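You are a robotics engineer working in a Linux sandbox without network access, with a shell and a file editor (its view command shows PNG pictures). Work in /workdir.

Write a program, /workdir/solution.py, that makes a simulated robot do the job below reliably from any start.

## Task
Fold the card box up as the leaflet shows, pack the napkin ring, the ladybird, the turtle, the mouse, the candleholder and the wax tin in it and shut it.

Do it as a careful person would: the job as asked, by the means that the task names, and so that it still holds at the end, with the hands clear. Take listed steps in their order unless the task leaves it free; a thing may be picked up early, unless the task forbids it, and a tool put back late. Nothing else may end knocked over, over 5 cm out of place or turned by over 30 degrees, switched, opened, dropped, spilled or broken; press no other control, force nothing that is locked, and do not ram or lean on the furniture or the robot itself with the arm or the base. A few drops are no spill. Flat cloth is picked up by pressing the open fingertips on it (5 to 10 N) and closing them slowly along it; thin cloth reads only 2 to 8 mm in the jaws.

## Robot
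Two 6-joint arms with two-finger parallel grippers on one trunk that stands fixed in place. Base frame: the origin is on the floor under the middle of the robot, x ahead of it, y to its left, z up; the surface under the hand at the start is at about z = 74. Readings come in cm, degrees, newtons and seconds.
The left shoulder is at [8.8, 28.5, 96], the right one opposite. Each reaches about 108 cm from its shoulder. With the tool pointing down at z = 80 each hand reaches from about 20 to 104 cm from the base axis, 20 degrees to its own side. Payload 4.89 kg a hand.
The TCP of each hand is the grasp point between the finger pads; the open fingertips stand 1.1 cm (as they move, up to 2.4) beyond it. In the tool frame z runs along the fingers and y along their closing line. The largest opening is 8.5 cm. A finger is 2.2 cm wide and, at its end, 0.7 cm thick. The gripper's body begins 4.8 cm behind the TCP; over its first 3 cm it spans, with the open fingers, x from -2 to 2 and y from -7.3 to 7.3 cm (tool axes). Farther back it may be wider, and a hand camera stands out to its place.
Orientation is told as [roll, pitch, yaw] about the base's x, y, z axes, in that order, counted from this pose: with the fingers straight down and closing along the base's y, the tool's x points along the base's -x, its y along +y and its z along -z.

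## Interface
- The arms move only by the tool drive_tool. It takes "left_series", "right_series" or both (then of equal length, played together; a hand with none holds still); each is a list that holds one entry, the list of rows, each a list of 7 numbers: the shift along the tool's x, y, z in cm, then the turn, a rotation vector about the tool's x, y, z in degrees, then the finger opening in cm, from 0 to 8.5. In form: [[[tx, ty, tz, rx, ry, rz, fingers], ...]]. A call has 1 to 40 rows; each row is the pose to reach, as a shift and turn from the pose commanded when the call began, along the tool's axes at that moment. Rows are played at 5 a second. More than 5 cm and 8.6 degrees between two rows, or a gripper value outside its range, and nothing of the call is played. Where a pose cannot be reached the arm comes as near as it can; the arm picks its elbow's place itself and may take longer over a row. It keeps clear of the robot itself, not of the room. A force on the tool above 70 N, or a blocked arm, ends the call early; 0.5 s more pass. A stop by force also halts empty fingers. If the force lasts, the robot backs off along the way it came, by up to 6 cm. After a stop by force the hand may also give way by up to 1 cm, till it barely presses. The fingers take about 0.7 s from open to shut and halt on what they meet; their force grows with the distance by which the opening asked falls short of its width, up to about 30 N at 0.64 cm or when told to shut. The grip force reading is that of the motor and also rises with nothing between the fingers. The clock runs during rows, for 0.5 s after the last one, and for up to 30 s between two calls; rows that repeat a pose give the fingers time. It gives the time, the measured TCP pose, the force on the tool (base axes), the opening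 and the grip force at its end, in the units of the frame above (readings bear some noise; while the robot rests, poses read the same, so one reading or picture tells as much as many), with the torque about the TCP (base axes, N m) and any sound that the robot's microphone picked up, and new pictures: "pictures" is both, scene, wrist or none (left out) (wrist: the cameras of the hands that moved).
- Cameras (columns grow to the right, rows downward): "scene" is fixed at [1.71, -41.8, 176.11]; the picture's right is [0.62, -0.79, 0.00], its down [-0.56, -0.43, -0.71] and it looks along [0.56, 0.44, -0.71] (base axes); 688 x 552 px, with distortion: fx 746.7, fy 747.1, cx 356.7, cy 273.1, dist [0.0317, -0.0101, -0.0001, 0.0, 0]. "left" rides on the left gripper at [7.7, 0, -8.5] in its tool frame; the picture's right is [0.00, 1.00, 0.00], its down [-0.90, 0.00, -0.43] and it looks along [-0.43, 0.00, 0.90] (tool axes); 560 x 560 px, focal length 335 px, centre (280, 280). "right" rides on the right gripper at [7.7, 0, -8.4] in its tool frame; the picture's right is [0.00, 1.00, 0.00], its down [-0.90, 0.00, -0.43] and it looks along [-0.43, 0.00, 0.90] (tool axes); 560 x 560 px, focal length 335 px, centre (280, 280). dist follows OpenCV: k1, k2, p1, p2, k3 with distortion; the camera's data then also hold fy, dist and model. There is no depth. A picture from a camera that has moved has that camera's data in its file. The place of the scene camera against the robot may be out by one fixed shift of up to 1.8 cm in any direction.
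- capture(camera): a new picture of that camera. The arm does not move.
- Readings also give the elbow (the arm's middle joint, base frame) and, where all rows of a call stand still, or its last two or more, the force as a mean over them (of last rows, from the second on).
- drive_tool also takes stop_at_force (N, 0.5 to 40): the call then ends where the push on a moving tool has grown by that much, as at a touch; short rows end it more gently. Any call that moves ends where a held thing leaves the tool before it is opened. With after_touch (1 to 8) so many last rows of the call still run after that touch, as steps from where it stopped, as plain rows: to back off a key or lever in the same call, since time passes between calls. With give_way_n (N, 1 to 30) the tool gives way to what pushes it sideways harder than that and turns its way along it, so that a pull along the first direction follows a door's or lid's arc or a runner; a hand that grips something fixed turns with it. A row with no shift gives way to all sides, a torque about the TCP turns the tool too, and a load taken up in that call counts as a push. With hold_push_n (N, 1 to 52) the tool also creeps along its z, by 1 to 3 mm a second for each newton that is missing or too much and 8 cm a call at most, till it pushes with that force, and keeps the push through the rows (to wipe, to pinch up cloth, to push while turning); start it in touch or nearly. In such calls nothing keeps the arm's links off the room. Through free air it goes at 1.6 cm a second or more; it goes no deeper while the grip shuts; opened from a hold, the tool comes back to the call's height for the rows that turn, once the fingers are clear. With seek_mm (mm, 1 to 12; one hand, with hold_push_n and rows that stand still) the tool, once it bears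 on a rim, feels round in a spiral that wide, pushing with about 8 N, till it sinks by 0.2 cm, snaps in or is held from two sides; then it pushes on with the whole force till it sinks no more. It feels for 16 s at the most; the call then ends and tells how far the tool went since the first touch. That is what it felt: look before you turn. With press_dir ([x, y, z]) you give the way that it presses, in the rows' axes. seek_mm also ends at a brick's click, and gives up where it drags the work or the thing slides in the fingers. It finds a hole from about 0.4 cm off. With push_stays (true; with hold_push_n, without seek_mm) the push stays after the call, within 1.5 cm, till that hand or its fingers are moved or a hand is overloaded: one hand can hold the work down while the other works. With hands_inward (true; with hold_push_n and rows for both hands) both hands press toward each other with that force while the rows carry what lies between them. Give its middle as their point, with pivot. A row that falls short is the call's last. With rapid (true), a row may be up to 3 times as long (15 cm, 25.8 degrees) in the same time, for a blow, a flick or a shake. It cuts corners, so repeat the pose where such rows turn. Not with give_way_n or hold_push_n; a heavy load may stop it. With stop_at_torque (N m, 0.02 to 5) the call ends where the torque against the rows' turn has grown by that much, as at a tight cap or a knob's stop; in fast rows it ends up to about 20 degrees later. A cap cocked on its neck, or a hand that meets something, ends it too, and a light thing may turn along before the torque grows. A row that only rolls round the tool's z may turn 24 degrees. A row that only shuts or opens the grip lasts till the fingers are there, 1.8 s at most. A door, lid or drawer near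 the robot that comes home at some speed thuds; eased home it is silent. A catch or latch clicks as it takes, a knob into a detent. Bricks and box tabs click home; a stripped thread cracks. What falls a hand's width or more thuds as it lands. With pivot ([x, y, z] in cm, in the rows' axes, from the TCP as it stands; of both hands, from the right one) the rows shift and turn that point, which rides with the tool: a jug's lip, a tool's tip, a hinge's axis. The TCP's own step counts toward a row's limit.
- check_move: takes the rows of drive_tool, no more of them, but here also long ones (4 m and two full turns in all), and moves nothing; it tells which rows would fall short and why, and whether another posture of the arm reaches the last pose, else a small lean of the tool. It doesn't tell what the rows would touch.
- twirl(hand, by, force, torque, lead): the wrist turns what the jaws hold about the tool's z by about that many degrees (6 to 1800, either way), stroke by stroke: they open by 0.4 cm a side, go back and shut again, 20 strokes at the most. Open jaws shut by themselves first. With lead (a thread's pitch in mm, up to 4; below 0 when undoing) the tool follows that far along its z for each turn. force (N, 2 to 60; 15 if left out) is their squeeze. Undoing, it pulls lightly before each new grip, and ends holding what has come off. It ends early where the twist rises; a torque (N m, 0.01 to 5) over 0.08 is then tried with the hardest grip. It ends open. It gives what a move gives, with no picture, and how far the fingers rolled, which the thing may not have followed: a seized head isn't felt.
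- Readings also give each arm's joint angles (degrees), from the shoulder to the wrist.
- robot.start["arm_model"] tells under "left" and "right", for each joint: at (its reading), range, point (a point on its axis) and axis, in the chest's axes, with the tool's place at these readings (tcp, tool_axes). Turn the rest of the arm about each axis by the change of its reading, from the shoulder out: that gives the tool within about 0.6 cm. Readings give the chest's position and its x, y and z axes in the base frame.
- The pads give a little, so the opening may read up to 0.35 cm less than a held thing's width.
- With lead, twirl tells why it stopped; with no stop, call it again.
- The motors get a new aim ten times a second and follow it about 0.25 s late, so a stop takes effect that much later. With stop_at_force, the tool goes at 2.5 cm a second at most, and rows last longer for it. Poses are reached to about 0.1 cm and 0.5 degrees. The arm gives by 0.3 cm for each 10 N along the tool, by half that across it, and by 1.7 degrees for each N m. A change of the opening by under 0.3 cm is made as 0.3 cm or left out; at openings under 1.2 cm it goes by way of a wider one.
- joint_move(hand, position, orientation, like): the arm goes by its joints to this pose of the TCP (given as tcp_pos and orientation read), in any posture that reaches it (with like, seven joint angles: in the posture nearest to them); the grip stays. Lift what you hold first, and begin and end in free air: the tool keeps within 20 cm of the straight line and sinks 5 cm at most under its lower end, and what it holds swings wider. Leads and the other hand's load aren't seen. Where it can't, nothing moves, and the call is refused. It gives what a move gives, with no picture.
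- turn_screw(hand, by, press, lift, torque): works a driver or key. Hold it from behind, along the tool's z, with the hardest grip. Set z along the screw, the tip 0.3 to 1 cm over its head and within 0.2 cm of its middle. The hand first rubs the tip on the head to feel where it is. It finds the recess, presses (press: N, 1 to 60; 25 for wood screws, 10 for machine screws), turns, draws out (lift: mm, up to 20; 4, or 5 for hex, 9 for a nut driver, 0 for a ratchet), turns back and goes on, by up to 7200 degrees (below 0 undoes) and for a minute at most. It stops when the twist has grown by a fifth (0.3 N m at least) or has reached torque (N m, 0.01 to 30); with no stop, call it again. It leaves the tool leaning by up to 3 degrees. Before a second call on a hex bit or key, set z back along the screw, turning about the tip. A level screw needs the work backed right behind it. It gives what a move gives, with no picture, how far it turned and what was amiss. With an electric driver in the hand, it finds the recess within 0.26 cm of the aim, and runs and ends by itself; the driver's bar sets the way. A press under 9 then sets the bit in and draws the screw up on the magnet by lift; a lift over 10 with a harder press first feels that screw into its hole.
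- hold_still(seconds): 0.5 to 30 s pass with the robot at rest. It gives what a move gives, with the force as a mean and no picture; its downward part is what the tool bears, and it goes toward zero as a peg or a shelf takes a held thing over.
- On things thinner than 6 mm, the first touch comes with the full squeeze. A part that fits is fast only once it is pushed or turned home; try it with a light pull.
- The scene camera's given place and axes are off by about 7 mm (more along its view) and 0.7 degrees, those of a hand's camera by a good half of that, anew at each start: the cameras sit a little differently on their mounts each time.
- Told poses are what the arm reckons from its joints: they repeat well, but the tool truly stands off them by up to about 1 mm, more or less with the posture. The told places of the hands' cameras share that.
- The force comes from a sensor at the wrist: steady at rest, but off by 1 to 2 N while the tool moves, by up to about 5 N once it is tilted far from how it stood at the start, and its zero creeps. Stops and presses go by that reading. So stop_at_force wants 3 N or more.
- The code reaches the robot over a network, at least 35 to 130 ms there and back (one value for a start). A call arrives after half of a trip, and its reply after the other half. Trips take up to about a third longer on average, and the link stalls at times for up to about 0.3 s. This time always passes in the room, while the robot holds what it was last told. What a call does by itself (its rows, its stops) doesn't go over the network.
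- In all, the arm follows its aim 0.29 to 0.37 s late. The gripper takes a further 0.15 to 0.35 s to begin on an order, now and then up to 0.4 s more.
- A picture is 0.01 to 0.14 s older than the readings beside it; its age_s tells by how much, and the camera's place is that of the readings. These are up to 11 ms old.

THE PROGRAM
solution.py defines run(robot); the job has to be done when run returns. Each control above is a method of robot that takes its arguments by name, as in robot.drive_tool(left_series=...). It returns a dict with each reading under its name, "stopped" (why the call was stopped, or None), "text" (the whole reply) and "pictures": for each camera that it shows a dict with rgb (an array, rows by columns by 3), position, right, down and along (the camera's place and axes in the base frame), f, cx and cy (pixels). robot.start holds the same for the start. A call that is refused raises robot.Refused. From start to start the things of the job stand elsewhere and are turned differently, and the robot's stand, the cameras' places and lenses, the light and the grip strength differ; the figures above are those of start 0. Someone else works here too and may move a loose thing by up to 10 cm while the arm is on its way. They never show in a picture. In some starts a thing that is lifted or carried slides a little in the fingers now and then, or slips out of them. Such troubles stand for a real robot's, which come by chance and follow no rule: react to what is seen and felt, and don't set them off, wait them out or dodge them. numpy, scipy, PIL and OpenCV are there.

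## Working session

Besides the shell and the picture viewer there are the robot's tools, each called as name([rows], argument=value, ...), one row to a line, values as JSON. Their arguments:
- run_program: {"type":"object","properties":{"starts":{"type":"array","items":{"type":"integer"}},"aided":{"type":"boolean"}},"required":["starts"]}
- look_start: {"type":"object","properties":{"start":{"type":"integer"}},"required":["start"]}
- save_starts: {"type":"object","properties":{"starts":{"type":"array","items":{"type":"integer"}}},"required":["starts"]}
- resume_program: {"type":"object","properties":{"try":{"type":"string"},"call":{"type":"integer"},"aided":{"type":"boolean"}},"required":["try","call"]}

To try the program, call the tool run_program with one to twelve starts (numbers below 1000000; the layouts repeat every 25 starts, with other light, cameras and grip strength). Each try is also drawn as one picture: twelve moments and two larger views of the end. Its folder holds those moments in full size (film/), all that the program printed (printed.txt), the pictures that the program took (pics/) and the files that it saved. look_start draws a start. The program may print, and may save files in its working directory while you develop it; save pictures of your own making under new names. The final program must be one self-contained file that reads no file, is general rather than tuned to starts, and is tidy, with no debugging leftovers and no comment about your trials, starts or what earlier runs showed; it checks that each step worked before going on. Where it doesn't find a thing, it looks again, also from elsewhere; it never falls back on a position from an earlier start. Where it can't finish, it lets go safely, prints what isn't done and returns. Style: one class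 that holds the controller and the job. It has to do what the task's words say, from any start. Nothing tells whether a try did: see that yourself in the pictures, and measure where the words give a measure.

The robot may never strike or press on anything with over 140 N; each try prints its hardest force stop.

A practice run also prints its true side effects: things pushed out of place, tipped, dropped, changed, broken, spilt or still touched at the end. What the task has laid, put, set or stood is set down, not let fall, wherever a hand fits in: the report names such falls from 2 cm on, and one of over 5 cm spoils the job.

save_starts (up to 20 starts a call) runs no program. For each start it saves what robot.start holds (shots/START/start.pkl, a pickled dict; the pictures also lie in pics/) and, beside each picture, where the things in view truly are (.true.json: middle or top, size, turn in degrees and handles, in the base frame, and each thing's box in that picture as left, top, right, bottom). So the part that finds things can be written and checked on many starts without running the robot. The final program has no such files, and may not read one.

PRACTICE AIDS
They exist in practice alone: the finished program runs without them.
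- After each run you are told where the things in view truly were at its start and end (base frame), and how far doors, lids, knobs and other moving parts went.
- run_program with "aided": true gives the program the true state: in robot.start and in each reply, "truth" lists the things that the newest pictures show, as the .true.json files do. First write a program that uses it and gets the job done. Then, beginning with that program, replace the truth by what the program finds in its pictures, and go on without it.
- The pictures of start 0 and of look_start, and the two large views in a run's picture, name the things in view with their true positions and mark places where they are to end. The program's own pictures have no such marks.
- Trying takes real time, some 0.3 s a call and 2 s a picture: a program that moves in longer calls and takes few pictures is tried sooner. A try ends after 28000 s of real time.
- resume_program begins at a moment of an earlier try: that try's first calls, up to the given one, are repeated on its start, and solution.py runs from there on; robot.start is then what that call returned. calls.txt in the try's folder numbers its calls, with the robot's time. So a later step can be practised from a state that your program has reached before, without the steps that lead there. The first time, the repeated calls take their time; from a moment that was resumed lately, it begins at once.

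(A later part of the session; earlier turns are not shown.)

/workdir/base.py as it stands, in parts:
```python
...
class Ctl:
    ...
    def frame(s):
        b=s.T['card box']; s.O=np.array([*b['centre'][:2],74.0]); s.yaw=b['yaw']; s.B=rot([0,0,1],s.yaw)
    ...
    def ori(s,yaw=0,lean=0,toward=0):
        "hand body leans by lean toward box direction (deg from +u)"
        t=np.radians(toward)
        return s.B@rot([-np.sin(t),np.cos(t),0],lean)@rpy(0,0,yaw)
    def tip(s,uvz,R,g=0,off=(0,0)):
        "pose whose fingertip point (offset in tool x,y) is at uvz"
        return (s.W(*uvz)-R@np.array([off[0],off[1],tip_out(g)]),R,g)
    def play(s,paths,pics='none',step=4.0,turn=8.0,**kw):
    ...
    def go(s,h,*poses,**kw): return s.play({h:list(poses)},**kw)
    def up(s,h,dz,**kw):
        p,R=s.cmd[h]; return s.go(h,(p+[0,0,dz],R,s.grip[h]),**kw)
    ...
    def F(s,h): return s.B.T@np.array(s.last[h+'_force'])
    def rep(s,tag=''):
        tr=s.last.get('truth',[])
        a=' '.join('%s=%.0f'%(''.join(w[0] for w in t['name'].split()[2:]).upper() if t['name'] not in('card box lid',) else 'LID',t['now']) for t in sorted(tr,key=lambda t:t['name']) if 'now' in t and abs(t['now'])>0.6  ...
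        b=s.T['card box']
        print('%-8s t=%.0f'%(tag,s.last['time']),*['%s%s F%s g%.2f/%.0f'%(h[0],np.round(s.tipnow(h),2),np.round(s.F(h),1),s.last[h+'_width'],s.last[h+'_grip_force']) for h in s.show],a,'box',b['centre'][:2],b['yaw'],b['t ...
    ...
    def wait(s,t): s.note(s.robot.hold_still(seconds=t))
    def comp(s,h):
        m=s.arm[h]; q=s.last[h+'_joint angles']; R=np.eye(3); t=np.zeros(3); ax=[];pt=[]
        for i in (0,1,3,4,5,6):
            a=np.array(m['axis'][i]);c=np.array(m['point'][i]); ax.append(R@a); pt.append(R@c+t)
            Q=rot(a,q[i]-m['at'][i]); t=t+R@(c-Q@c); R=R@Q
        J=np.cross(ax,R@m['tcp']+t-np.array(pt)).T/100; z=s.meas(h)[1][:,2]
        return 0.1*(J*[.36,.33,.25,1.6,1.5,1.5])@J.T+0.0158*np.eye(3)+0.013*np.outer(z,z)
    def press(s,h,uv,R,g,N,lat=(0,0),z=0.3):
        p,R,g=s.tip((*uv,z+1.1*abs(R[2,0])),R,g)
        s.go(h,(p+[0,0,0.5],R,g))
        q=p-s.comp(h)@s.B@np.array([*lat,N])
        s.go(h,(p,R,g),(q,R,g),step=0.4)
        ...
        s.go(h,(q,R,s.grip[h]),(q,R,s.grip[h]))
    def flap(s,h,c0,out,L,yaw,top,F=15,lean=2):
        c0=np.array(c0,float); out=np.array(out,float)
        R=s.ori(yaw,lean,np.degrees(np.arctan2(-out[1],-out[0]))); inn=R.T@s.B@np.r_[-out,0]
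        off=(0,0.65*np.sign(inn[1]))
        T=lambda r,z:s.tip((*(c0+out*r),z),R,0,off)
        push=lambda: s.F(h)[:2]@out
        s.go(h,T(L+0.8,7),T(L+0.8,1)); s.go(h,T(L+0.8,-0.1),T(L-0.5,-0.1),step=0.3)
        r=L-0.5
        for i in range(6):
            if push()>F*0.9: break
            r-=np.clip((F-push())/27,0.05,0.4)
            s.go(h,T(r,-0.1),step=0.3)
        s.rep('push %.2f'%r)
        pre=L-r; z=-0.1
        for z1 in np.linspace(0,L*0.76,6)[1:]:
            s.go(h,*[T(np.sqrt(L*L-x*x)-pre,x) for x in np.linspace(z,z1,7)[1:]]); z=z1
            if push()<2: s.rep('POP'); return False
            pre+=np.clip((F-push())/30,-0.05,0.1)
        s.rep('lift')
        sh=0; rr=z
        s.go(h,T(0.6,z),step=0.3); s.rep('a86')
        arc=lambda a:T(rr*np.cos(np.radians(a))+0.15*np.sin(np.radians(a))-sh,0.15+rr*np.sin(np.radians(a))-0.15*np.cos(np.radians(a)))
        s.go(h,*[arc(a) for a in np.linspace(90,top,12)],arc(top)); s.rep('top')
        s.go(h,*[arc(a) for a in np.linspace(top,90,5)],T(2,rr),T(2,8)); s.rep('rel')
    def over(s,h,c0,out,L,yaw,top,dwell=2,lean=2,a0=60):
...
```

resume_program(try="024_start3", call=77, aided=true)

```text
start 3: the program ran to its end; ended at 207 s after 21 calls; force stops 0; side effects: order box is still touched; picture: runs/027_start3/film.png
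truly, at the start (base frame, cm): card box middle [75.4, 12.0, 74.1], turned -6.0 degrees; napkin ring middle [67.6, -29.0, 75.0], turned 23.0 degrees; card box inside top [75.4, 12.2, 74.3], turned -6.0 degrees; ladybird middle [64.8, -10.8, 74.9], turned -47.0 degrees; turtle middle [84.8, -27.3, 74.9], turned -127.0 degrees; mouse middle [85.8, -11.8, 75.0], turned 107.0 degrees; candleholder middle [74.7, -22.2, 75.0], turned 144.0 degrees; wax tin middle [73.8, -13.3, 74.9], turned -23.0 degrees; card box left side middle [63.9, 13.1, 74.1], turned to 0.0 degrees (shut 90.0, open 0.0); card box left back ear middle [65.0, 24.1, 74.1], turned to 0.0 degrees (shut 90.0, open 0.0); card box left front ear middle [62.8, 1.9, 74.1], turned to -0.0 degrees (shut 90.0, open 0.0); card box left lid wing middle [67.0, 34.9, 74.1], turned to 0.0 degrees (shut 90.0, open 0.0); card box back wall middle [76.5, 23.0, 74.1], turned to -0.0 degrees (shut 90.0, open 0.0); card box lid middle [77.5, 33.5, 74.1], turned to 0.0 degrees (shut 90.0, open 0.0); card box front wall middle [74.3, 1.0, 74.1], turned to -0.0 degrees (shut 90.0, open 0.0); card box wall top middle [74.1, -1.7, 74.1], turned to -0.0 degrees (shut 90.0, open 0.0)
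truly, at the end (base frame, cm): card box middle [75.1, 12.0, 74.1], turned -6.0 degrees; napkin ring middle [67.6, -29.0, 75.0], turned 23.0 degrees; card box inside top [75.1, 12.2, 74.3], turned -6.0 degrees; ladybird middle [64.8, -10.8, 74.9], turned -47.0 degrees; turtle middle [84.8, -27.3, 74.9], turned -127.0 degrees; mouse middle [85.8, -11.8, 75.0], turned 107.0 degrees; candleholder middle [74.7, -22.2, 75.0], turned 144.0 degrees; wax tin middle [73.8, -13.3, 74.9], turned -23.0 degrees; card box back wall middle [76.2, 23.0, 74.1], turned to 0.0 degrees (shut 90.0, open 0.0); card box right back ear middle [82.7, 20.1, 76.8], turned to 78.1 degrees (shut 90.0, open 0.0); card box left back ear middle [69.2, 21.6, 76.8], turned to 77.0 degrees (shut 90.0, open 0.0); card box inner wall middle [73.9, 0.9, 80.8], turned to 3.2 degrees (shut 90.0, open 0.0); card box right side middle [84.5, 11.0, 76.5], turned to 83.1 degrees (shut 90.0, open 0.0); card box left side middle [65.7, 12.9, 76.6], turned to 83.7 degrees (shut 90.0, open 0.0); card box wall top middle [73.9, 0.3, 78.2], turned to 50.0 degrees (shut 90.0, open 0.0); card box lid middle [77.3, 33.5, 74.1], turned to -0.0 degrees (shut 90.0, open 0.0)
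truly, parts that move: card box left side turns from 90 (shut) to 0 (open) degrees: 0 at the start, 0 to 83.7 on the way, 83.7 at the end; card box left back ear turns from 90 (shut) to 0 (open) degrees: 0 at the start, 0 to 77.1 on the way, 77 at the end; card box left front ear turns from 90 (shut) to 0 (open) degrees: -0 at the start, -0 to 105.9 on the way, 83.8 at the end; card box left lid wing turns from 90 (shut) to 0 (open) degrees: 0 at the start, 0 to 0 on the way, 0 at the end; card box back wall turns from 90 (shut) to 0 (open) degrees: -0 at the start, -0 to 0.3 on the way, 0 at the end; card box lid turns from 90 (shut) to 0 (open) degrees: 0 at the start, -0.1 to 0 on the way, -0 at the end; card box front wall turns from 90 (shut) to 0 (open) degrees: -0 at the start, -0.1 to 93.3 on the way, 57.1 at the end; card box wall top turns from 90 (shut) to 0 (open) degrees: -0 at the start, -0 to 91.8 on the way, 50 at the end
```

```bash
cd /workdir && ./L 300 | sed 's/box \[[^]]*\]//'; d=$(ls -d runs/* | tail -1); tail -n 1 $d/calls.txt; ls $d/pics
```

```text
/workdir/runs/027_start3
start    t=172 r[  0.37 -16.76   4.44] F[-0.3 -8.5  5.7] g0.00/32 IW=15 LFE=71 RFE=73 WT=45  -6.0 
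rel      t=175 r[ -0.01 -20.32  -0.01] F[-3.2 -1.5  8.2] g0.00/32 LS=81 RS=79 WT=18  -6.0 
up       t=176 r[  0.01 -19.8    0.01] F[-0.7 -8.1  7.7] g0.00/31 LS=81 RS=79 WT=19  -6.0 
up       t=178 r[ -0.01 -19.03   1.49] F[ 0.9 -7.7  3. ] g0.00/32 IW=6 LFE=71 LS=81 WT=32  -6.0 
up       t=179 r[ -0.   -18.15   2.86] F[ 1.2 -4.   1.1] g0.00/32 FW=5 IW=9 LFE=71 RFE=73 WT=38  -6.0 
up       t=181 r[ -0.04 -17.17   4.05] F[ 1.8 -2.5  0. ] g0.00/32 FW=12 IW=10 LFE=71 RFE=73 WT=42  -6.0 
up       t=182 r[ -0.04 -15.66   5.29] F[ 2.4 -3.  -0.5] g0.00/32 FW=22 IW=11 LFE=71 RFE=73 WT=47  -6.0 
up       t=184 r[ -0.05 -13.82   6.23] F[ 0.3 -2.8 -0.6] g0.00/32 FW=32 IW=11 LFE=71 RFE=73 WT=52  -6.0 
up       t=186 r[ -0.08 -11.29   7.09] F[ 1.7 -2.   1.6] g0.00/32 FW=51 IW=10 LFE=76 RFE=76 WT=54  -6.0 
up       t=188 r[-0.08 -9.85  7.63] F[-0.5 -2.   0.7] g1.50/0 FW=72 IW=8 LFE=84 RFE=84 WT=48  -6.0 
up       t=189 r[-0.13 -8.6   7.45] F[ 1.3 -2.2  0.2] g3.03/0 FW=87 IW=7 LFE=95 RFE=95 WT=45  -6.0 
up       t=191 r[-0.1  -7.92  6.91] F[-0.  -0.5  4.5] g4.69/1 FW=93 IW=8 LFE=106 RFE=106 WT=49  -6.0 
up       t=192 r[-0.1  -6.93  5.44] F[-1.   1.   7.5] g4.79/2 FW=91 IW=13 LFE=105 RFE=105 WT=67  -6.0 
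down     t=194 r[ 0.03 -6.98  3.85] F[  0.7 -11.9  15.9] g4.39/12 FW=91 IW=11 LFE=102 RFE=102 WT=78  -6.0 
down     t=196 r[ 0.07 -7.31  2.82] F[ -0.2 -16.6  17.4] g4.11/12 FW=91 IW=8 LFE=99 RFE=99 WT=76  -6.0 
close    t=198 r[ 0.07 -7.8   2.58] F[-1.6 -4.6 23. ] g3.37/27 FW=90 IW=8 LFE=96 RFE=96 WT=83  -6.0 
shut     t=200 r[ 0.12 -7.93  2.38] F[-1.1 -1.8 22.5] g3.43/26 FW=88 IW=7 LFE=94 RFE=94 WT=88  -6.0 
open     t=203 r[ 0.17 -8.07  1.93] F[ 2.8  5.3 11.3] g3.60/8 FW=86 IW=12 LFE=89 RFE=89 WT=92  -6.0 
up       t=206 r[ 0.   -8.26  8.02] F[-0.2 -0.4 -0.9] g2.96/0 FW=57 IW=3 LFE=84 RFE=83 WT=53  -6.0 
end      t=207 r[ -3.99 -14.03  15.99] F[0.2 0.5 0. ] g8.47/0 IW=3 LS=84 RS=83 WT=50  -6.0 
98 207.0 s drive_tool
129_right.json
129_right.png
```

```bash
cd /workdir
cat base.py > solution.py; cat >> solution.py <<'E'
def run(robot):
    c=Ctl(robot); c.frame(); c.grip['left']=0; c.grip['right']=5; c.show=['left']
    Rr=c.ori(90,35,-90)
    c.over('left',(9.15,2.5),(1,0),4.8,-90,165,4,a0=55)
    c.go('left',c.tip((15,14,16),c.ori(-90)),c.tip((-12,14,16),c.ori(-90)))
    c.up('right',3); c.press('right',(2,-2),Rr,5,25,(0,0)); c.frame()
    c.over('left',(-9.15,2.5),(-1,0),4.8,-90,178,4,a0=55)
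E
```

```text
(no output)
```

resume_program(try="018_start3", call=31, aided=true)

```text
start 3: the program ran to its end; ended at 91 s after 13 calls; force stops 0; side effects: order box is still touched; picture: runs/028_start3/film.png
truly, at the start (base frame, cm): card box middle [75.4, 12.0, 74.1], turned -6.0 degrees; napkin ring middle [67.6, -29.0, 75.0], turned 23.0 degrees; card box inside top [75.4, 12.2, 74.3], turned -6.0 degrees; ladybird middle [64.8, -10.8, 74.9], turned -47.0 degrees; turtle middle [84.8, -27.3, 74.9], turned -127.0 degrees; mouse middle [85.8, -11.8, 75.0], turned 107.0 degrees; candleholder middle [74.7, -22.2, 75.0], turned 144.0 degrees; wax tin middle [73.8, -13.3, 74.9], turned -23.0 degrees; card box left side middle [63.9, 13.1, 74.1], turned to 0.0 degrees (shut 90.0, open 0.0); card box left back ear middle [65.0, 24.1, 74.1], turned to 0.0 degrees (shut 90.0, open 0.0); card box left front ear middle [62.8, 1.9, 74.1], turned to -0.0 degrees (shut 90.0, open 0.0); card box left lid wing middle [67.0, 34.9, 74.1], turned to 0.0 degrees (shut 90.0, open 0.0); card box back wall middle [76.5, 23.0, 74.1], turned to -0.0 degrees (shut 90.0, open 0.0); card box lid middle [77.5, 33.5, 74.1], turned to 0.0 degrees (shut 90.0, open 0.0); card box front wall middle [74.3, 1.0, 74.1], turned to -0.0 degrees (shut 90.0, open 0.0); card box wall top middle [74.1, -1.7, 74.1], turned to -0.0 degrees (shut 90.0, open 0.0)
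truly, at the end (base frame, cm): card box middle [75.3, 11.9, 74.1], turned -6.0 degrees; napkin ring middle [67.6, -29.0, 75.0], turned 23.0 degrees; card box inside top [75.3, 12.1, 74.3], turned -6.0 degrees; turtle middle [84.8, -27.3, 74.9], turned -127.0 degrees; mouse middle [85.8, -11.8, 75.0], turned 107.0 degrees; candleholder middle [74.7, -22.2, 75.0], turned 144.0 degrees; card box right side middle [84.4, 11.0, 76.6], turned to 89.9 degrees (shut 90.0, open 0.0); card box front wall middle [74.2, 0.9, 74.2], turned to 0.0 degrees (shut 90.0, open 0.0); card box left side middle [66.3, 12.8, 76.6], turned to 93.4 degrees (shut 90.0, open 0.0); card box left back ear middle [65.5, 23.2, 76.6], turned to -43.4 degrees (shut 90.0, open 0.0); card box wall top middle [73.9, -1.8, 74.2], turned to -0.0 degrees (shut 90.0, open 0.0); card box right front ear middle [84.9, 0.1, 76.5], turned to -32.2 degrees (shut 90.0, open 0.0); card box inner wall middle [73.7, -4.5, 74.2], turned to -0.0 degrees (shut 90.0, open 0.0); card box back wall middle [76.4, 22.9, 74.2], turned to 0.2 degrees (shut 90.0, open 0.0); card box right back ear middle [86.9, 21.4, 76.5], turned to -32.2 degrees (shut 90.0, open 0.0); card box left lid wing middle [67.0, 34.8, 74.2], turned to 0.0 degrees (shut 90.0, open 0.0)
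truly, parts that move: card box left side turns from 90 (shut) to 0 (open) degrees: 0 at the start, 0 to 161.3 on the way, 93.4 at the end; card box left back ear turns from 90 (shut) to 0 (open) degrees: 0 at the start, -78.9 to 0 on the way, -43.4 at the end; card box left front ear turns from 90 (shut) to 0 (open) degrees: -0 at the start, -0 to -0 on the way, -0 at the end; card box left lid wing turns from 90 (shut) to 0 (open) degrees: 0 at the start, 0 to 0 on the way, 0 at the end; card box back wall turns from 90 (shut) to 0 (open) degrees: -0 at the start, -0 to 0.2 on the way, 0.2 at the end; card box lid turns from 90 (shut) to 0 (open) degrees: 0 at the start, 0 to 0 on the way, 0 at the end; card box front wall turns from 90 (shut) to 0 (open) degrees: -0 at the start, -0 to -0 on the way, 0 at the end; card box wall top turns from 90 (shut) to 0 (open) degrees: -0 at the start, -0 to -0 on the way, -0 at the end
```

```bash
cd /workdir && ./L 300 | sed 's/box \[[^]]*\]//'; d=$(ls -d runs/* | tail -1); tail -n 1 $d/calls.txt
```

```text
/workdir/runs/028_start3
top      t=64 l[6.28 2.48 2.39] F[ 2.  -1.  19.7] g0.00/33 LS=69 RBE=-26 RFE=-26 RS=147  -6.0 
dwell4.0 t=69 l[6.07 2.49 1.78] F[-1.3 -0.6  9.8] g0.00/32 LS=69 RBE=-66 RFE=-66 RS=157  -6.0 
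rel      t=71 l[12.21  2.53  7.75] F[-0.3 -0.3 -0.4] g0.00/33 LS=69 RBE=-32 RFE=-32 RS=90  -6.0 
top      t=84 l[-5.79  2.51  1.51] F[-4.5  1.1 23.7] g0.00/32 LBE=-77 LS=161 RBE=-32 RFE=-32 RS=90  -6.0 
dwell4.0 t=89 l[-5.78  2.51  1.49] F[-4.6  0.7 23.1] g0.00/32 LBE=-79 LS=161 RBE=-32 RFE=-32 RS=90  -6.0 
rel      t=91 l[-12.36   2.49   7.69] F[-0.2 -0.3 -0.6] g0.00/32 LBE=-43 LS=93 RBE=-32 RFE=-32 RS=90  -6.0 
44 90.9 s drive_tool
```

```bash
cd /workdir && python3 - <<'E'
s=open('base.py').read()
s=s[:s.index("    def flap(s,h,c0")]
s+='''    def flap(s,h,c0,out,L,yaw,top,F=15,lean=2,dwell=4):
        c0=np.array(c0,float); out=np.array(out,float)
        R=s.ori(yaw,lean,np.degrees(np.arctan2(-out[1],-out[0]))); inn=R.T@s.B@np.r_[-out,0]
        off=(0,0.65*np.sign(inn[1]))
        T=lambda r,z:s.tip((*(c0+out*r),z),R,0,off)
        push=lambda: s.F(h)[:2]@out
        s.go(h,T(L+0.8,7),T(L+0.8,1)); s.go(h,T(L+0.8,-0.1),T(L-0.5,-0.1),step=0.3)
        r=L-0.5
        for i in range(6):
            if push()>F*0.9: break
            r-=np.clip((F-push())/27,0.05,0.4)
            s.go(h,T(r,-0.1),step=0.3)
        s.rep('push %.2f'%r)
        pre=L-r; z=-0.1
        for z1 in np.linspace(0,L*0.72,6)[1:]:
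            s.go(h,*[T(np.sqrt(L*L-x*x)-pre,x) for x in np.linspace(z,z1,7)[1:]]); z=z1
            if push()<2: s.rep('POP'); return False
            pre+=np.clip((F-push())/30,-0.05,0.1)
        s.rep('lift')
        def arc(a):
            A=np.radians(a); rr=L-np.interp(a,[100,125],[0.4,0.9]); pp=pre*np.interp(a,[50,80],[1,0])
            if a<90: return T(L*np.cos(A)+0.15*np.sin(A)-pp,0.15+L*np.sin(A)-0.15*np.cos(A)-np.interp(a,[46,65],[0.05,0.4]))
            return T(rr*np.cos(A)+0.15*np.sin(A),0.15+rr*np.sin(A)-0.15*np.cos(A))
        s.go(h,*[arc(a) for a in np.arange(49,top,4)],arc(top)); s.rep('top')
        if dwell: s.wait(dwell); s.rep('dwell')
        if top>90: s.go(h,*[arc(a) for a in np.linspace(top,80,6)],T(2,L+3))
        else: s.go(h,T(L+0.2,3.5),T(L+1.2,2),step=1)
        s.rep('rel')
    def ear(s,h,su,sv,top,R,dwell=2,r=3.4,z=2.5,a0=-55):
        hinge=np.array([su*9.15,sv*8.32]); Rb=s.B.T@R
        def P(a,z=z):
            A=np.radians(a); e=np.array([-su*np.sin(A),sv*np.cos(A)]); n=np.array([su*np.cos(A),sv*np.sin(A)])
            nx,ny,nz=np.abs(Rb.T@np.r_[n,0]); sup=max(1.1*nx+0.65*ny,0.75*nx+1.3*ny)
            return s.tip((*(hinge+r*e+(0.15+sup)*n),z),R)
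        s.go(h,P(a0,8),P(a0))
        s.go(h,*[P(a) for a in np.linspace(a0,top,20)],*[P(top)]*int(dwell*5+1)); s.rep('top')
        s.go(h,*[P(a) for a in np.linspace(top,65,6)],P(65,8)); s.rep('rel')
    def front2(s,h):
        R=s.ori(0,2,90)
        def T(v,z,g=0): return s.tip((0,v-8.65,z),R,g,(0,g/2+0.65))
        s.go(h,T(-11.3,0.1),step=1)
        def E(el,drop,r=9.6): return (-r*np.cos(np.radians(el))-0.62,max(0.1,0.15+r*np.sin(np.radians(el))-drop),0)
        for P in (E(10,1.8,10.1),E(20,1.6,9.85),E(30,1.6,9.7),E(40,1.8,9.7),E(52,2.1),E(65,2.3),(-2.2,7.3,0),(0,7.8,1.5),(2,7.6,3),(3.3,6.8,4.6),(4.2,5.2,4.6)):
            s.go(h,T(*P),step=0.4); s.rep('up')
            if P[0]>1 and -s.F(h)[1]<1 and s.F(h)[2]<1: return
        S=lambda z,g,vo=-8.85:s.tip((0,vo+g/2,z),s.ori(0),g)
        s.go(h,S(4,4.2,-9.2),S(3.2,3.9),step=0.4); s.rep('down')
        s.go(h,S(2.2,3.5),step=0.3); s.rep('down')
        s.go(h,*[S(z,g) for z,g in zip(np.linspace(2.2,1.5,8),np.linspace(3.3,1.6,8))]); s.rep('close')
        p,R,_=S(1.3,1.0); s.go(h,(p,R,1.2),*[(p,R,0)]*6); s.rep('shut')
        s.go(h,*[(p,R,3)]*3); s.rep('open')
        s.go(h,S(8,3,-9.8)); s.rep('up')
'''
open('base.py','w').write(s)
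E
cat base.py > solution.py; cat >> solution.py <<'E'
def run(robot):
    c=Ctl(robot); c.frame(); c.show=['left']
    Rr=c.ori(90,35,-90)
    c.play({'right':[c.tip((2,-2,12),Rr,4)],'left':[c.tip((-15.5,2.5,12),c.ori(-90))]})
    c.press('right',(2,-2),Rr,4,33,(5,0))
    c.frame()
    c.flap('left',(-9.15,2.5),(-1,0),4.8,-90,165)
    c.go('left',c.tip((-10,14,16),c.ori(-90)),c.tip((15,14,16),c.ori(-90)))
    c.up('right',3); c.press('right',(-2,-2),Rr,4,33,(-5,0)); c.frame()
    c.flap('left',(9.15,2.5),(1,0),4.8,-90,165)
    c.up('right',3); c.press('right',(0,-5),Rr,4,15,(0,0)); c.frame()
    c.ear('left',1,1,160,c.ori(0),3)
    c.ear('left',-1,1,160,c.ori(0),3)
    c.go('left',c.tip((0,14,12),c.ori(0),4))
    c.up('right',8); c.go('right',c.tip((0,-16,12),c.ori(0)))
    c.press('left',(0,6),c.ori(-90,20,90),4,33,(0,-5)); c.frame(); c.show=['right']; c.mute=['back']
    c.ear('right',-1,-1,140,c.ori(0))
    c.ear('right',1,-1,140,c.ori(0))
    c.flap('right',(0,-13.7),(0,-1),5.2,0,58,14,dwell=0)
    c.front2('right')
    c.go('right',c.tip((-4,-14,16),c.ori(0),8.5),pics='wrist'); c.rep('end')
E
```

```text
(no output)
```

run_program(starts=[3], aided=true)

```text
start 3: the program ran to its end; ended at 155 s after 70 calls; force stops 0; side effects: order box is still touched; order box left back ear is still touched; picture: runs/029_start3/film.png
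truly, at the start (base frame, cm): card box middle [75.4, 12.0, 74.1], turned -6.0 degrees; napkin ring middle [67.6, -29.0, 75.0], turned 23.0 degrees; card box inside top [75.4, 12.2, 74.3], turned -6.0 degrees; ladybird middle [64.8, -10.8, 74.9], turned -47.0 degrees; turtle middle [84.8, -27.3, 74.9], turned -127.0 degrees; mouse middle [85.8, -11.8, 75.0], turned 107.0 degrees; candleholder middle [74.7, -22.2, 75.0], turned 144.0 degrees; wax tin middle [73.8, -13.3, 74.9], turned -23.0 degrees; card box left side middle [63.9, 13.1, 74.1], turned to 0.0 degrees (shut 90.0, open 0.0); card box left back ear middle [65.0, 24.1, 74.1], turned to 0.0 degrees (shut 90.0, open 0.0); card box left front ear middle [62.8, 1.9, 74.1], turned to -0.0 degrees (shut 90.0, open 0.0); card box left lid wing middle [67.0, 34.9, 74.1], turned to 0.0 degrees (shut 90.0, open 0.0); card box back wall middle [76.5, 23.0, 74.1], turned to -0.0 degrees (shut 90.0, open 0.0); card box lid middle [77.5, 33.5, 74.1], turned to 0.0 degrees (shut 90.0, open 0.0); card box front wall middle [74.3, 1.0, 74.1], turned to -0.0 degrees (shut 90.0, open 0.0); card box wall top middle [74.1, -1.7, 74.1], turned to -0.0 degrees (shut 90.0, open 0.0)
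truly, at the end (base frame, cm): card box middle [75.3, 12.1, 74.1], turned -7.0 degrees; napkin ring middle [67.6, -29.0, 75.0], turned 23.0 degrees; card box inside top [75.3, 12.3, 74.3], turned -7.0 degrees; ladybird middle [64.8, -10.8, 74.9], turned -47.0 degrees; turtle middle [84.8, -27.3, 74.9], turned -127.0 degrees; mouse middle [85.8, -11.8, 75.0], turned 107.0 degrees; candleholder middle [74.7, -22.2, 75.0], turned 144.0 degrees; wax tin middle [73.8, -13.3, 74.9], turned -23.0 degrees; card box back wall middle [76.6, 23.1, 74.1], turned to 0.3 degrees (shut 90.0, open 0.0); card box left back ear middle [69.9, 21.1, 76.5], turned to 90.7 degrees (shut 90.0, open 0.0); card box left side middle [66.2, 13.2, 76.6], turned to 91.2 degrees (shut 90.0, open 0.0); card box right back ear middle [88.0, 21.6, 74.2], turned to 0.2 degrees (shut 90.0, open 0.0); card box right side middle [86.7, 10.7, 74.2], turned to 0.1 degrees (shut 90.0, open 0.0); card box lid middle [77.8, 33.6, 74.2], turned to -0.2 degrees (shut 90.0, open 0.0); card box left front ear middle [68.0, 4.0, 76.5], turned to 78.7 degrees (shut 90.0, open 0.0); card box inner wall middle [73.3, -4.1, 75.3], turned to 2.0 degrees (shut 90.0, open 0.0)
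truly, parts that move: card box left side turns from 90 (shut) to 0 (open) degrees: 0 at the start, 0 to 155.1 on the way, 91.2 at the end; card box left back ear turns from 90 (shut) to 0 (open) degrees: 0 at the start, -59.8 to 159.7 on the way, 90.7 at the end; card box left front ear turns from 90 (shut) to 0 (open) degrees: -0 at the start, -59.9 to 138.9 on the way, 78.7 at the end; card box left lid wing turns from 90 (shut) to 0 (open) degrees: 0 at the start, 0 to 0 on the way, 0 at the end; card box back wall turns from 90 (shut) to 0 (open) degrees: -0 at the start, -0 to 0.3 on the way, 0.3 at the end; card box lid turns from 90 (shut) to 0 (open) degrees: 0 at the start, -0.2 to 0 on the way, -0.2 at the end; card box front wall turns from 90 (shut) to 0 (open) degrees: -0 at the start, -0.1 to 2.7 on the way, 0.7 at the end; card box wall top turns from 90 (shut) to 0 (open) degrees: -0 at the start, -0 to 43.8 on the way, 17.6 at the end
```

```bash
cd /workdir && ./L 300 | sed 's/box \[[^]]*\]//'; d=$(ls -d runs/* | tail -1); tail -n 1 $d/calls.txt
```

```text
/workdir/runs/029_start3
push 4.03 t=13 l[-14.41   2.5    0.06] F[-13.8   0.3   5.2] g0.00/33   -6.0 
lift     t=22 l[-12.53   2.56   3.64] F[-11.9   2.8   6. ] g0.00/32 LS=50  -6.0 
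top      t=29 l[-6.03  2.51  2.3 ] F[-3.3  0.7 19.7] g0.00/32 LBE=-29 LFE=-29 LS=148  -6.0 
dwell    t=33 l[-5.98  2.48  1.84] F[0.7 0.3 9.8] g0.00/32 LBE=-60 LFE=-60 LS=155  -6.0 
rel      t=36 l[-11.84   2.57   7.79] F[-0.1 -0.3 -0.6] g0.00/32 LBE=-30 LFE=-30 LS=89  -6.0 
push 4.07 t=51 l[14.37  2.58  0.12] F[14.5 -0.5 -0.2] g0.00/32 LFE=-30 LS=89  -6.0 
POP      t=54 l[13.63  2.54  1.39] F[ 0.2 -0.2 -0.5] g0.00/32 LFE=-30 LS=89  -6.0 
top      t=70 l[6.65 5.66 2.45] F[-0.3 -0.1 -0.6] g0.00/32 LFE=-30 LS=89  -6.0 
rel      t=73 l[ 6.77 11.28  7.97] F[-0.1 -0.2 -0.7] g0.00/33 LFE=-30 LS=89  -6.0 
top      t=83 l[-6.64  5.64  2.44] F[0.7 0.2 0. ] g0.00/32 LBE=160 LFE=-30 LS=81  -7.0 
rel      t=85 l[-6.82 11.24  7.96] F[-0.4 -0.2 -0.5] g0.00/32 LBE=91 LFE=-30 LS=81  -7.0 
top      t=106 r[-5.74 -6.78  2.53] F[ 0.7 -0.8  0.7] g0.00/36 LFE=139 LS=91  -7.0 
rel      t=108 r[ -6.73 -11.3    8.03] F[ 0.3  0.3 -0.8] g0.00/36 LFE=79 LS=91  -7.0 
top      t=117 r[ 5.79 -6.75  2.54] F[ 0.1 -0.9  0. ] g0.00/37 LS=91  -7.0 
rel      t=120 r[  6.79 -11.31   7.99] F[-0.5 -0.2  0.3] g0.00/36 LS=91  -7.0 
push 4.29 t=126 r[  0.09 -19.08  -0.01] F[ -0.8 -12.8   2.8] g0.00/36 LFE=79 LS=91  -7.0 
lift     t=135 r[  0.09 -17.08   3.94] F[ 0.1 -9.3  4.9] g0.00/36 IW=15 LFE=79 LS=91 WT=36  -7.0 
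top      t=136 r[  0.07 -16.53   4.4 ] F[ 1.4 -6.6  4.5] g0.00/36 IW=15 LFE=79 LS=91 WT=44  -7.0 
rel      t=138 r[ -0.01 -20.71   2.  ] F[0.2 0.3 0. ] g0.00/36 FW=1 IW=2 LFE=79 LS=91 WT=18  -7.0 
up       t=140 r[  0.05 -19.86   0.11] F[ 0.4 -0.3 -0.3] g0.00/36 FW=1 IW=2 LFE=79 LS=91 WT=18  -7.0 
up       t=142 r[  0.06 -19.17   1.92] F[ 0.1  0.1 -0.5] g0.00/36 FW=1 IW=2 LFE=79 LS=91 WT=18  -7.0 
up       t=144 r[  0.05 -18.29   3.47] F[-0.3 -0.2  1. ] g0.00/36 FW=1 IW=2 LFE=79 LS=91 WT=18  -7.0 
up       t=145 r[  0.06 -17.33   4.59] F[ 0.3 -1.  -0.2] g0.00/36 FW=1 IW=2 LFE=79 LS=91 WT=18  -7.0 
up       t=147 r[  0.03 -15.82   5.63] F[ 0.  -0.4 -0.3] g0.00/36 FW=1 IW=2 LFE=79 LS=91 WT=18  -7.0 
up       t=149 r[  0.05 -13.98   6.59] F[ 0.2 -0.6 -0.1] g0.00/36 FW=1 IW=2 LFE=79 LS=91 WT=18  -7.0 
up       t=151 r[  0.02 -11.57   7.31] F[ 0.5 -0.3 -0.2] g0.00/36 FW=1 IW=2 LFE=79 LS=91 WT=18  -7.0 
up       t=152 r[ -0.   -10.08   7.82] F[-1.  -0.9 -0.4] g1.43/0 FW=1 IW=2 LFE=79 LS=91 WT=18  -7.0 
up       t=154 r[-0.02 -8.76  7.63] F[-0.3 -0.7  0. ] g2.96/0 FW=1 IW=2 LFE=79 LS=91 WT=18  -7.0 
end      t=155 r[ -4.02 -14.06  16.  ] F[ 0.1  0.4 -0.4] g8.53/0 IW=2 LFE=79 LS=91  -7.0 
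70 155.1 s drive_tool
```

```bash
cd /workdir && python3 - <<'E'
s=open('base.py').read()
a=s.index("        s.go(h,T(L+0.8,7),T(L+0.8,1)); s.go(h,T(L+0.8,-0.1)"); b=s.index("        s.rep('lift')\n        def arc")
s=s[:a]+'''        s.go(h,T(L+0.9,7),T(L+0.9,0.8))
        Fd=s.B@np.r_[out*F,5]; d=-s.comp(h)@Fd
        sh=lambda P,d:(P[0]+d,*P[1:])
        s.go(h,T(L+0.8,-0.1),T(L+0.2,-0.1),sh(T(L-0.2,0),d),step=0.3)
        for i in range(6):
            e=np.array(s.last[h+'_force'])-Fd; eb=s.B.T@e
            if abs(push()-F)<2.5 and -3<eb[2]<4: break
            eb=np.r_[out*(eb[:2]@out),eb[2]]; dd=s.comp(h)@s.B@eb; d=d+dd
            s.go(h,sh(T(L-0.2,0),d),sh(T(L-0.2,0),d))
        s.rep('push %d'%i)
        d=d+s.comp(h)@[0,0,s.F(h)[2]]; z=0; d0=d.copy()
        for z1 in np.linspace(0,L*0.72,6)[1:]:
            s.go(h,*[sh(T(np.sqrt(L*L-x*x)-0.2,x),d) for x in np.linspace(z,z1,7)[1:]]); z=z1
            if push()<2: s.rep('POP'); return False
            d=d-s.B@np.r_[out,0]*np.clip((F-push())/30,-0.05,0.1)
        pre=0.2-(s.B.T@d)[:2]@out
'''+s[b:]
s=s.replace("""        s.go(h,T(-11.3,0.1),step=1)
        def E(el,drop,r=9.6): return (-r*np.cos(np.radians(el))-0.62,max(0.1,0.15+r*np.sin(np.radians(el))-drop),0)
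        for P in (E(10,1.8,10.1),E(20,1.6,9.85),E(30,1.6,9.7),E(40,1.8,9.7),E(52,2.1),E(65,2.3),""","""        s.go(h,T(-11.3,0.15),step=1); x=-10.6
        for i in range(8):
            s.go(h,T(x,0.15),step=0.3)
            if -s.F(h)[1]>4: break
            x+=0.2
        dx=x+10.5; s.rep('find %.2f'%dx)
        def E(el,drop,r=9.6): return (-r*np.cos(np.radians(el))-0.62+dx,max(0.1,0.15+r*np.sin(np.radians(el))-drop),0)
        for P in (E(20,1.6,9.75),E(30,1.6,9.65),E(40,1.8,9.6),E(52,2.1),E(65,2.3),""")
open('base.py','w').write(s)
E
head -22 runs/029_start3/calls.txt | tail -8
cat base.py > solution.py; cat >> solution.py <<'E'
def run(robot):
    c=Ctl(robot); c.frame(); c.show=['left']; c.grip={'left':0,'right':4}
    Rr=c.ori(90,35,-90)
    c.up('right',3); c.press('right',(-2,-2),Rr,4,33,(-5,0)); c.frame()
    c.flap('left',(9.15,2.5),(1,0),4.8,-90,165)
    c.up('right',3); c.press('right',(0,-5),Rr,4,15,(0,0)); c.frame()
    c.ear('left',1,1,160,c.ori(0),3)
    c.ear('left',-1,1,160,c.ori(0),3)
    c.go('left',c.tip((0,14,12),c.ori(0),4))
    c.up('right',8); c.go('right',c.tip((0,-16,12),c.ori(0)))
    c.press('left',(0,4),c.ori(-90,20,90),2,33,(0,-5)); c.frame(); c.show=['right']; c.mute=['back']
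    c.ear('right',-1,-1,140,c.ori(0))
    c.ear('right',1,-1,140,c.ori(0))
    c.flap('right',(0,-13.7),(0,-1),5.2,0,58,14,dwell=0); c.frame()
    c.front2('right')
    c.go('right',c.tip((-4,-14,16),c.ori(0),8.5),pics='wrist'); c.rep('end')
E
```

```text
15 36.1 s drive_tool
16 39.0 s drive_tool
17 40.0 s drive_tool
18 40.9 s drive_tool
19 41.7 s drive_tool
20 43.8 s drive_tool
21 45.7 s drive_tool
22 48.1 s drive_tool
```

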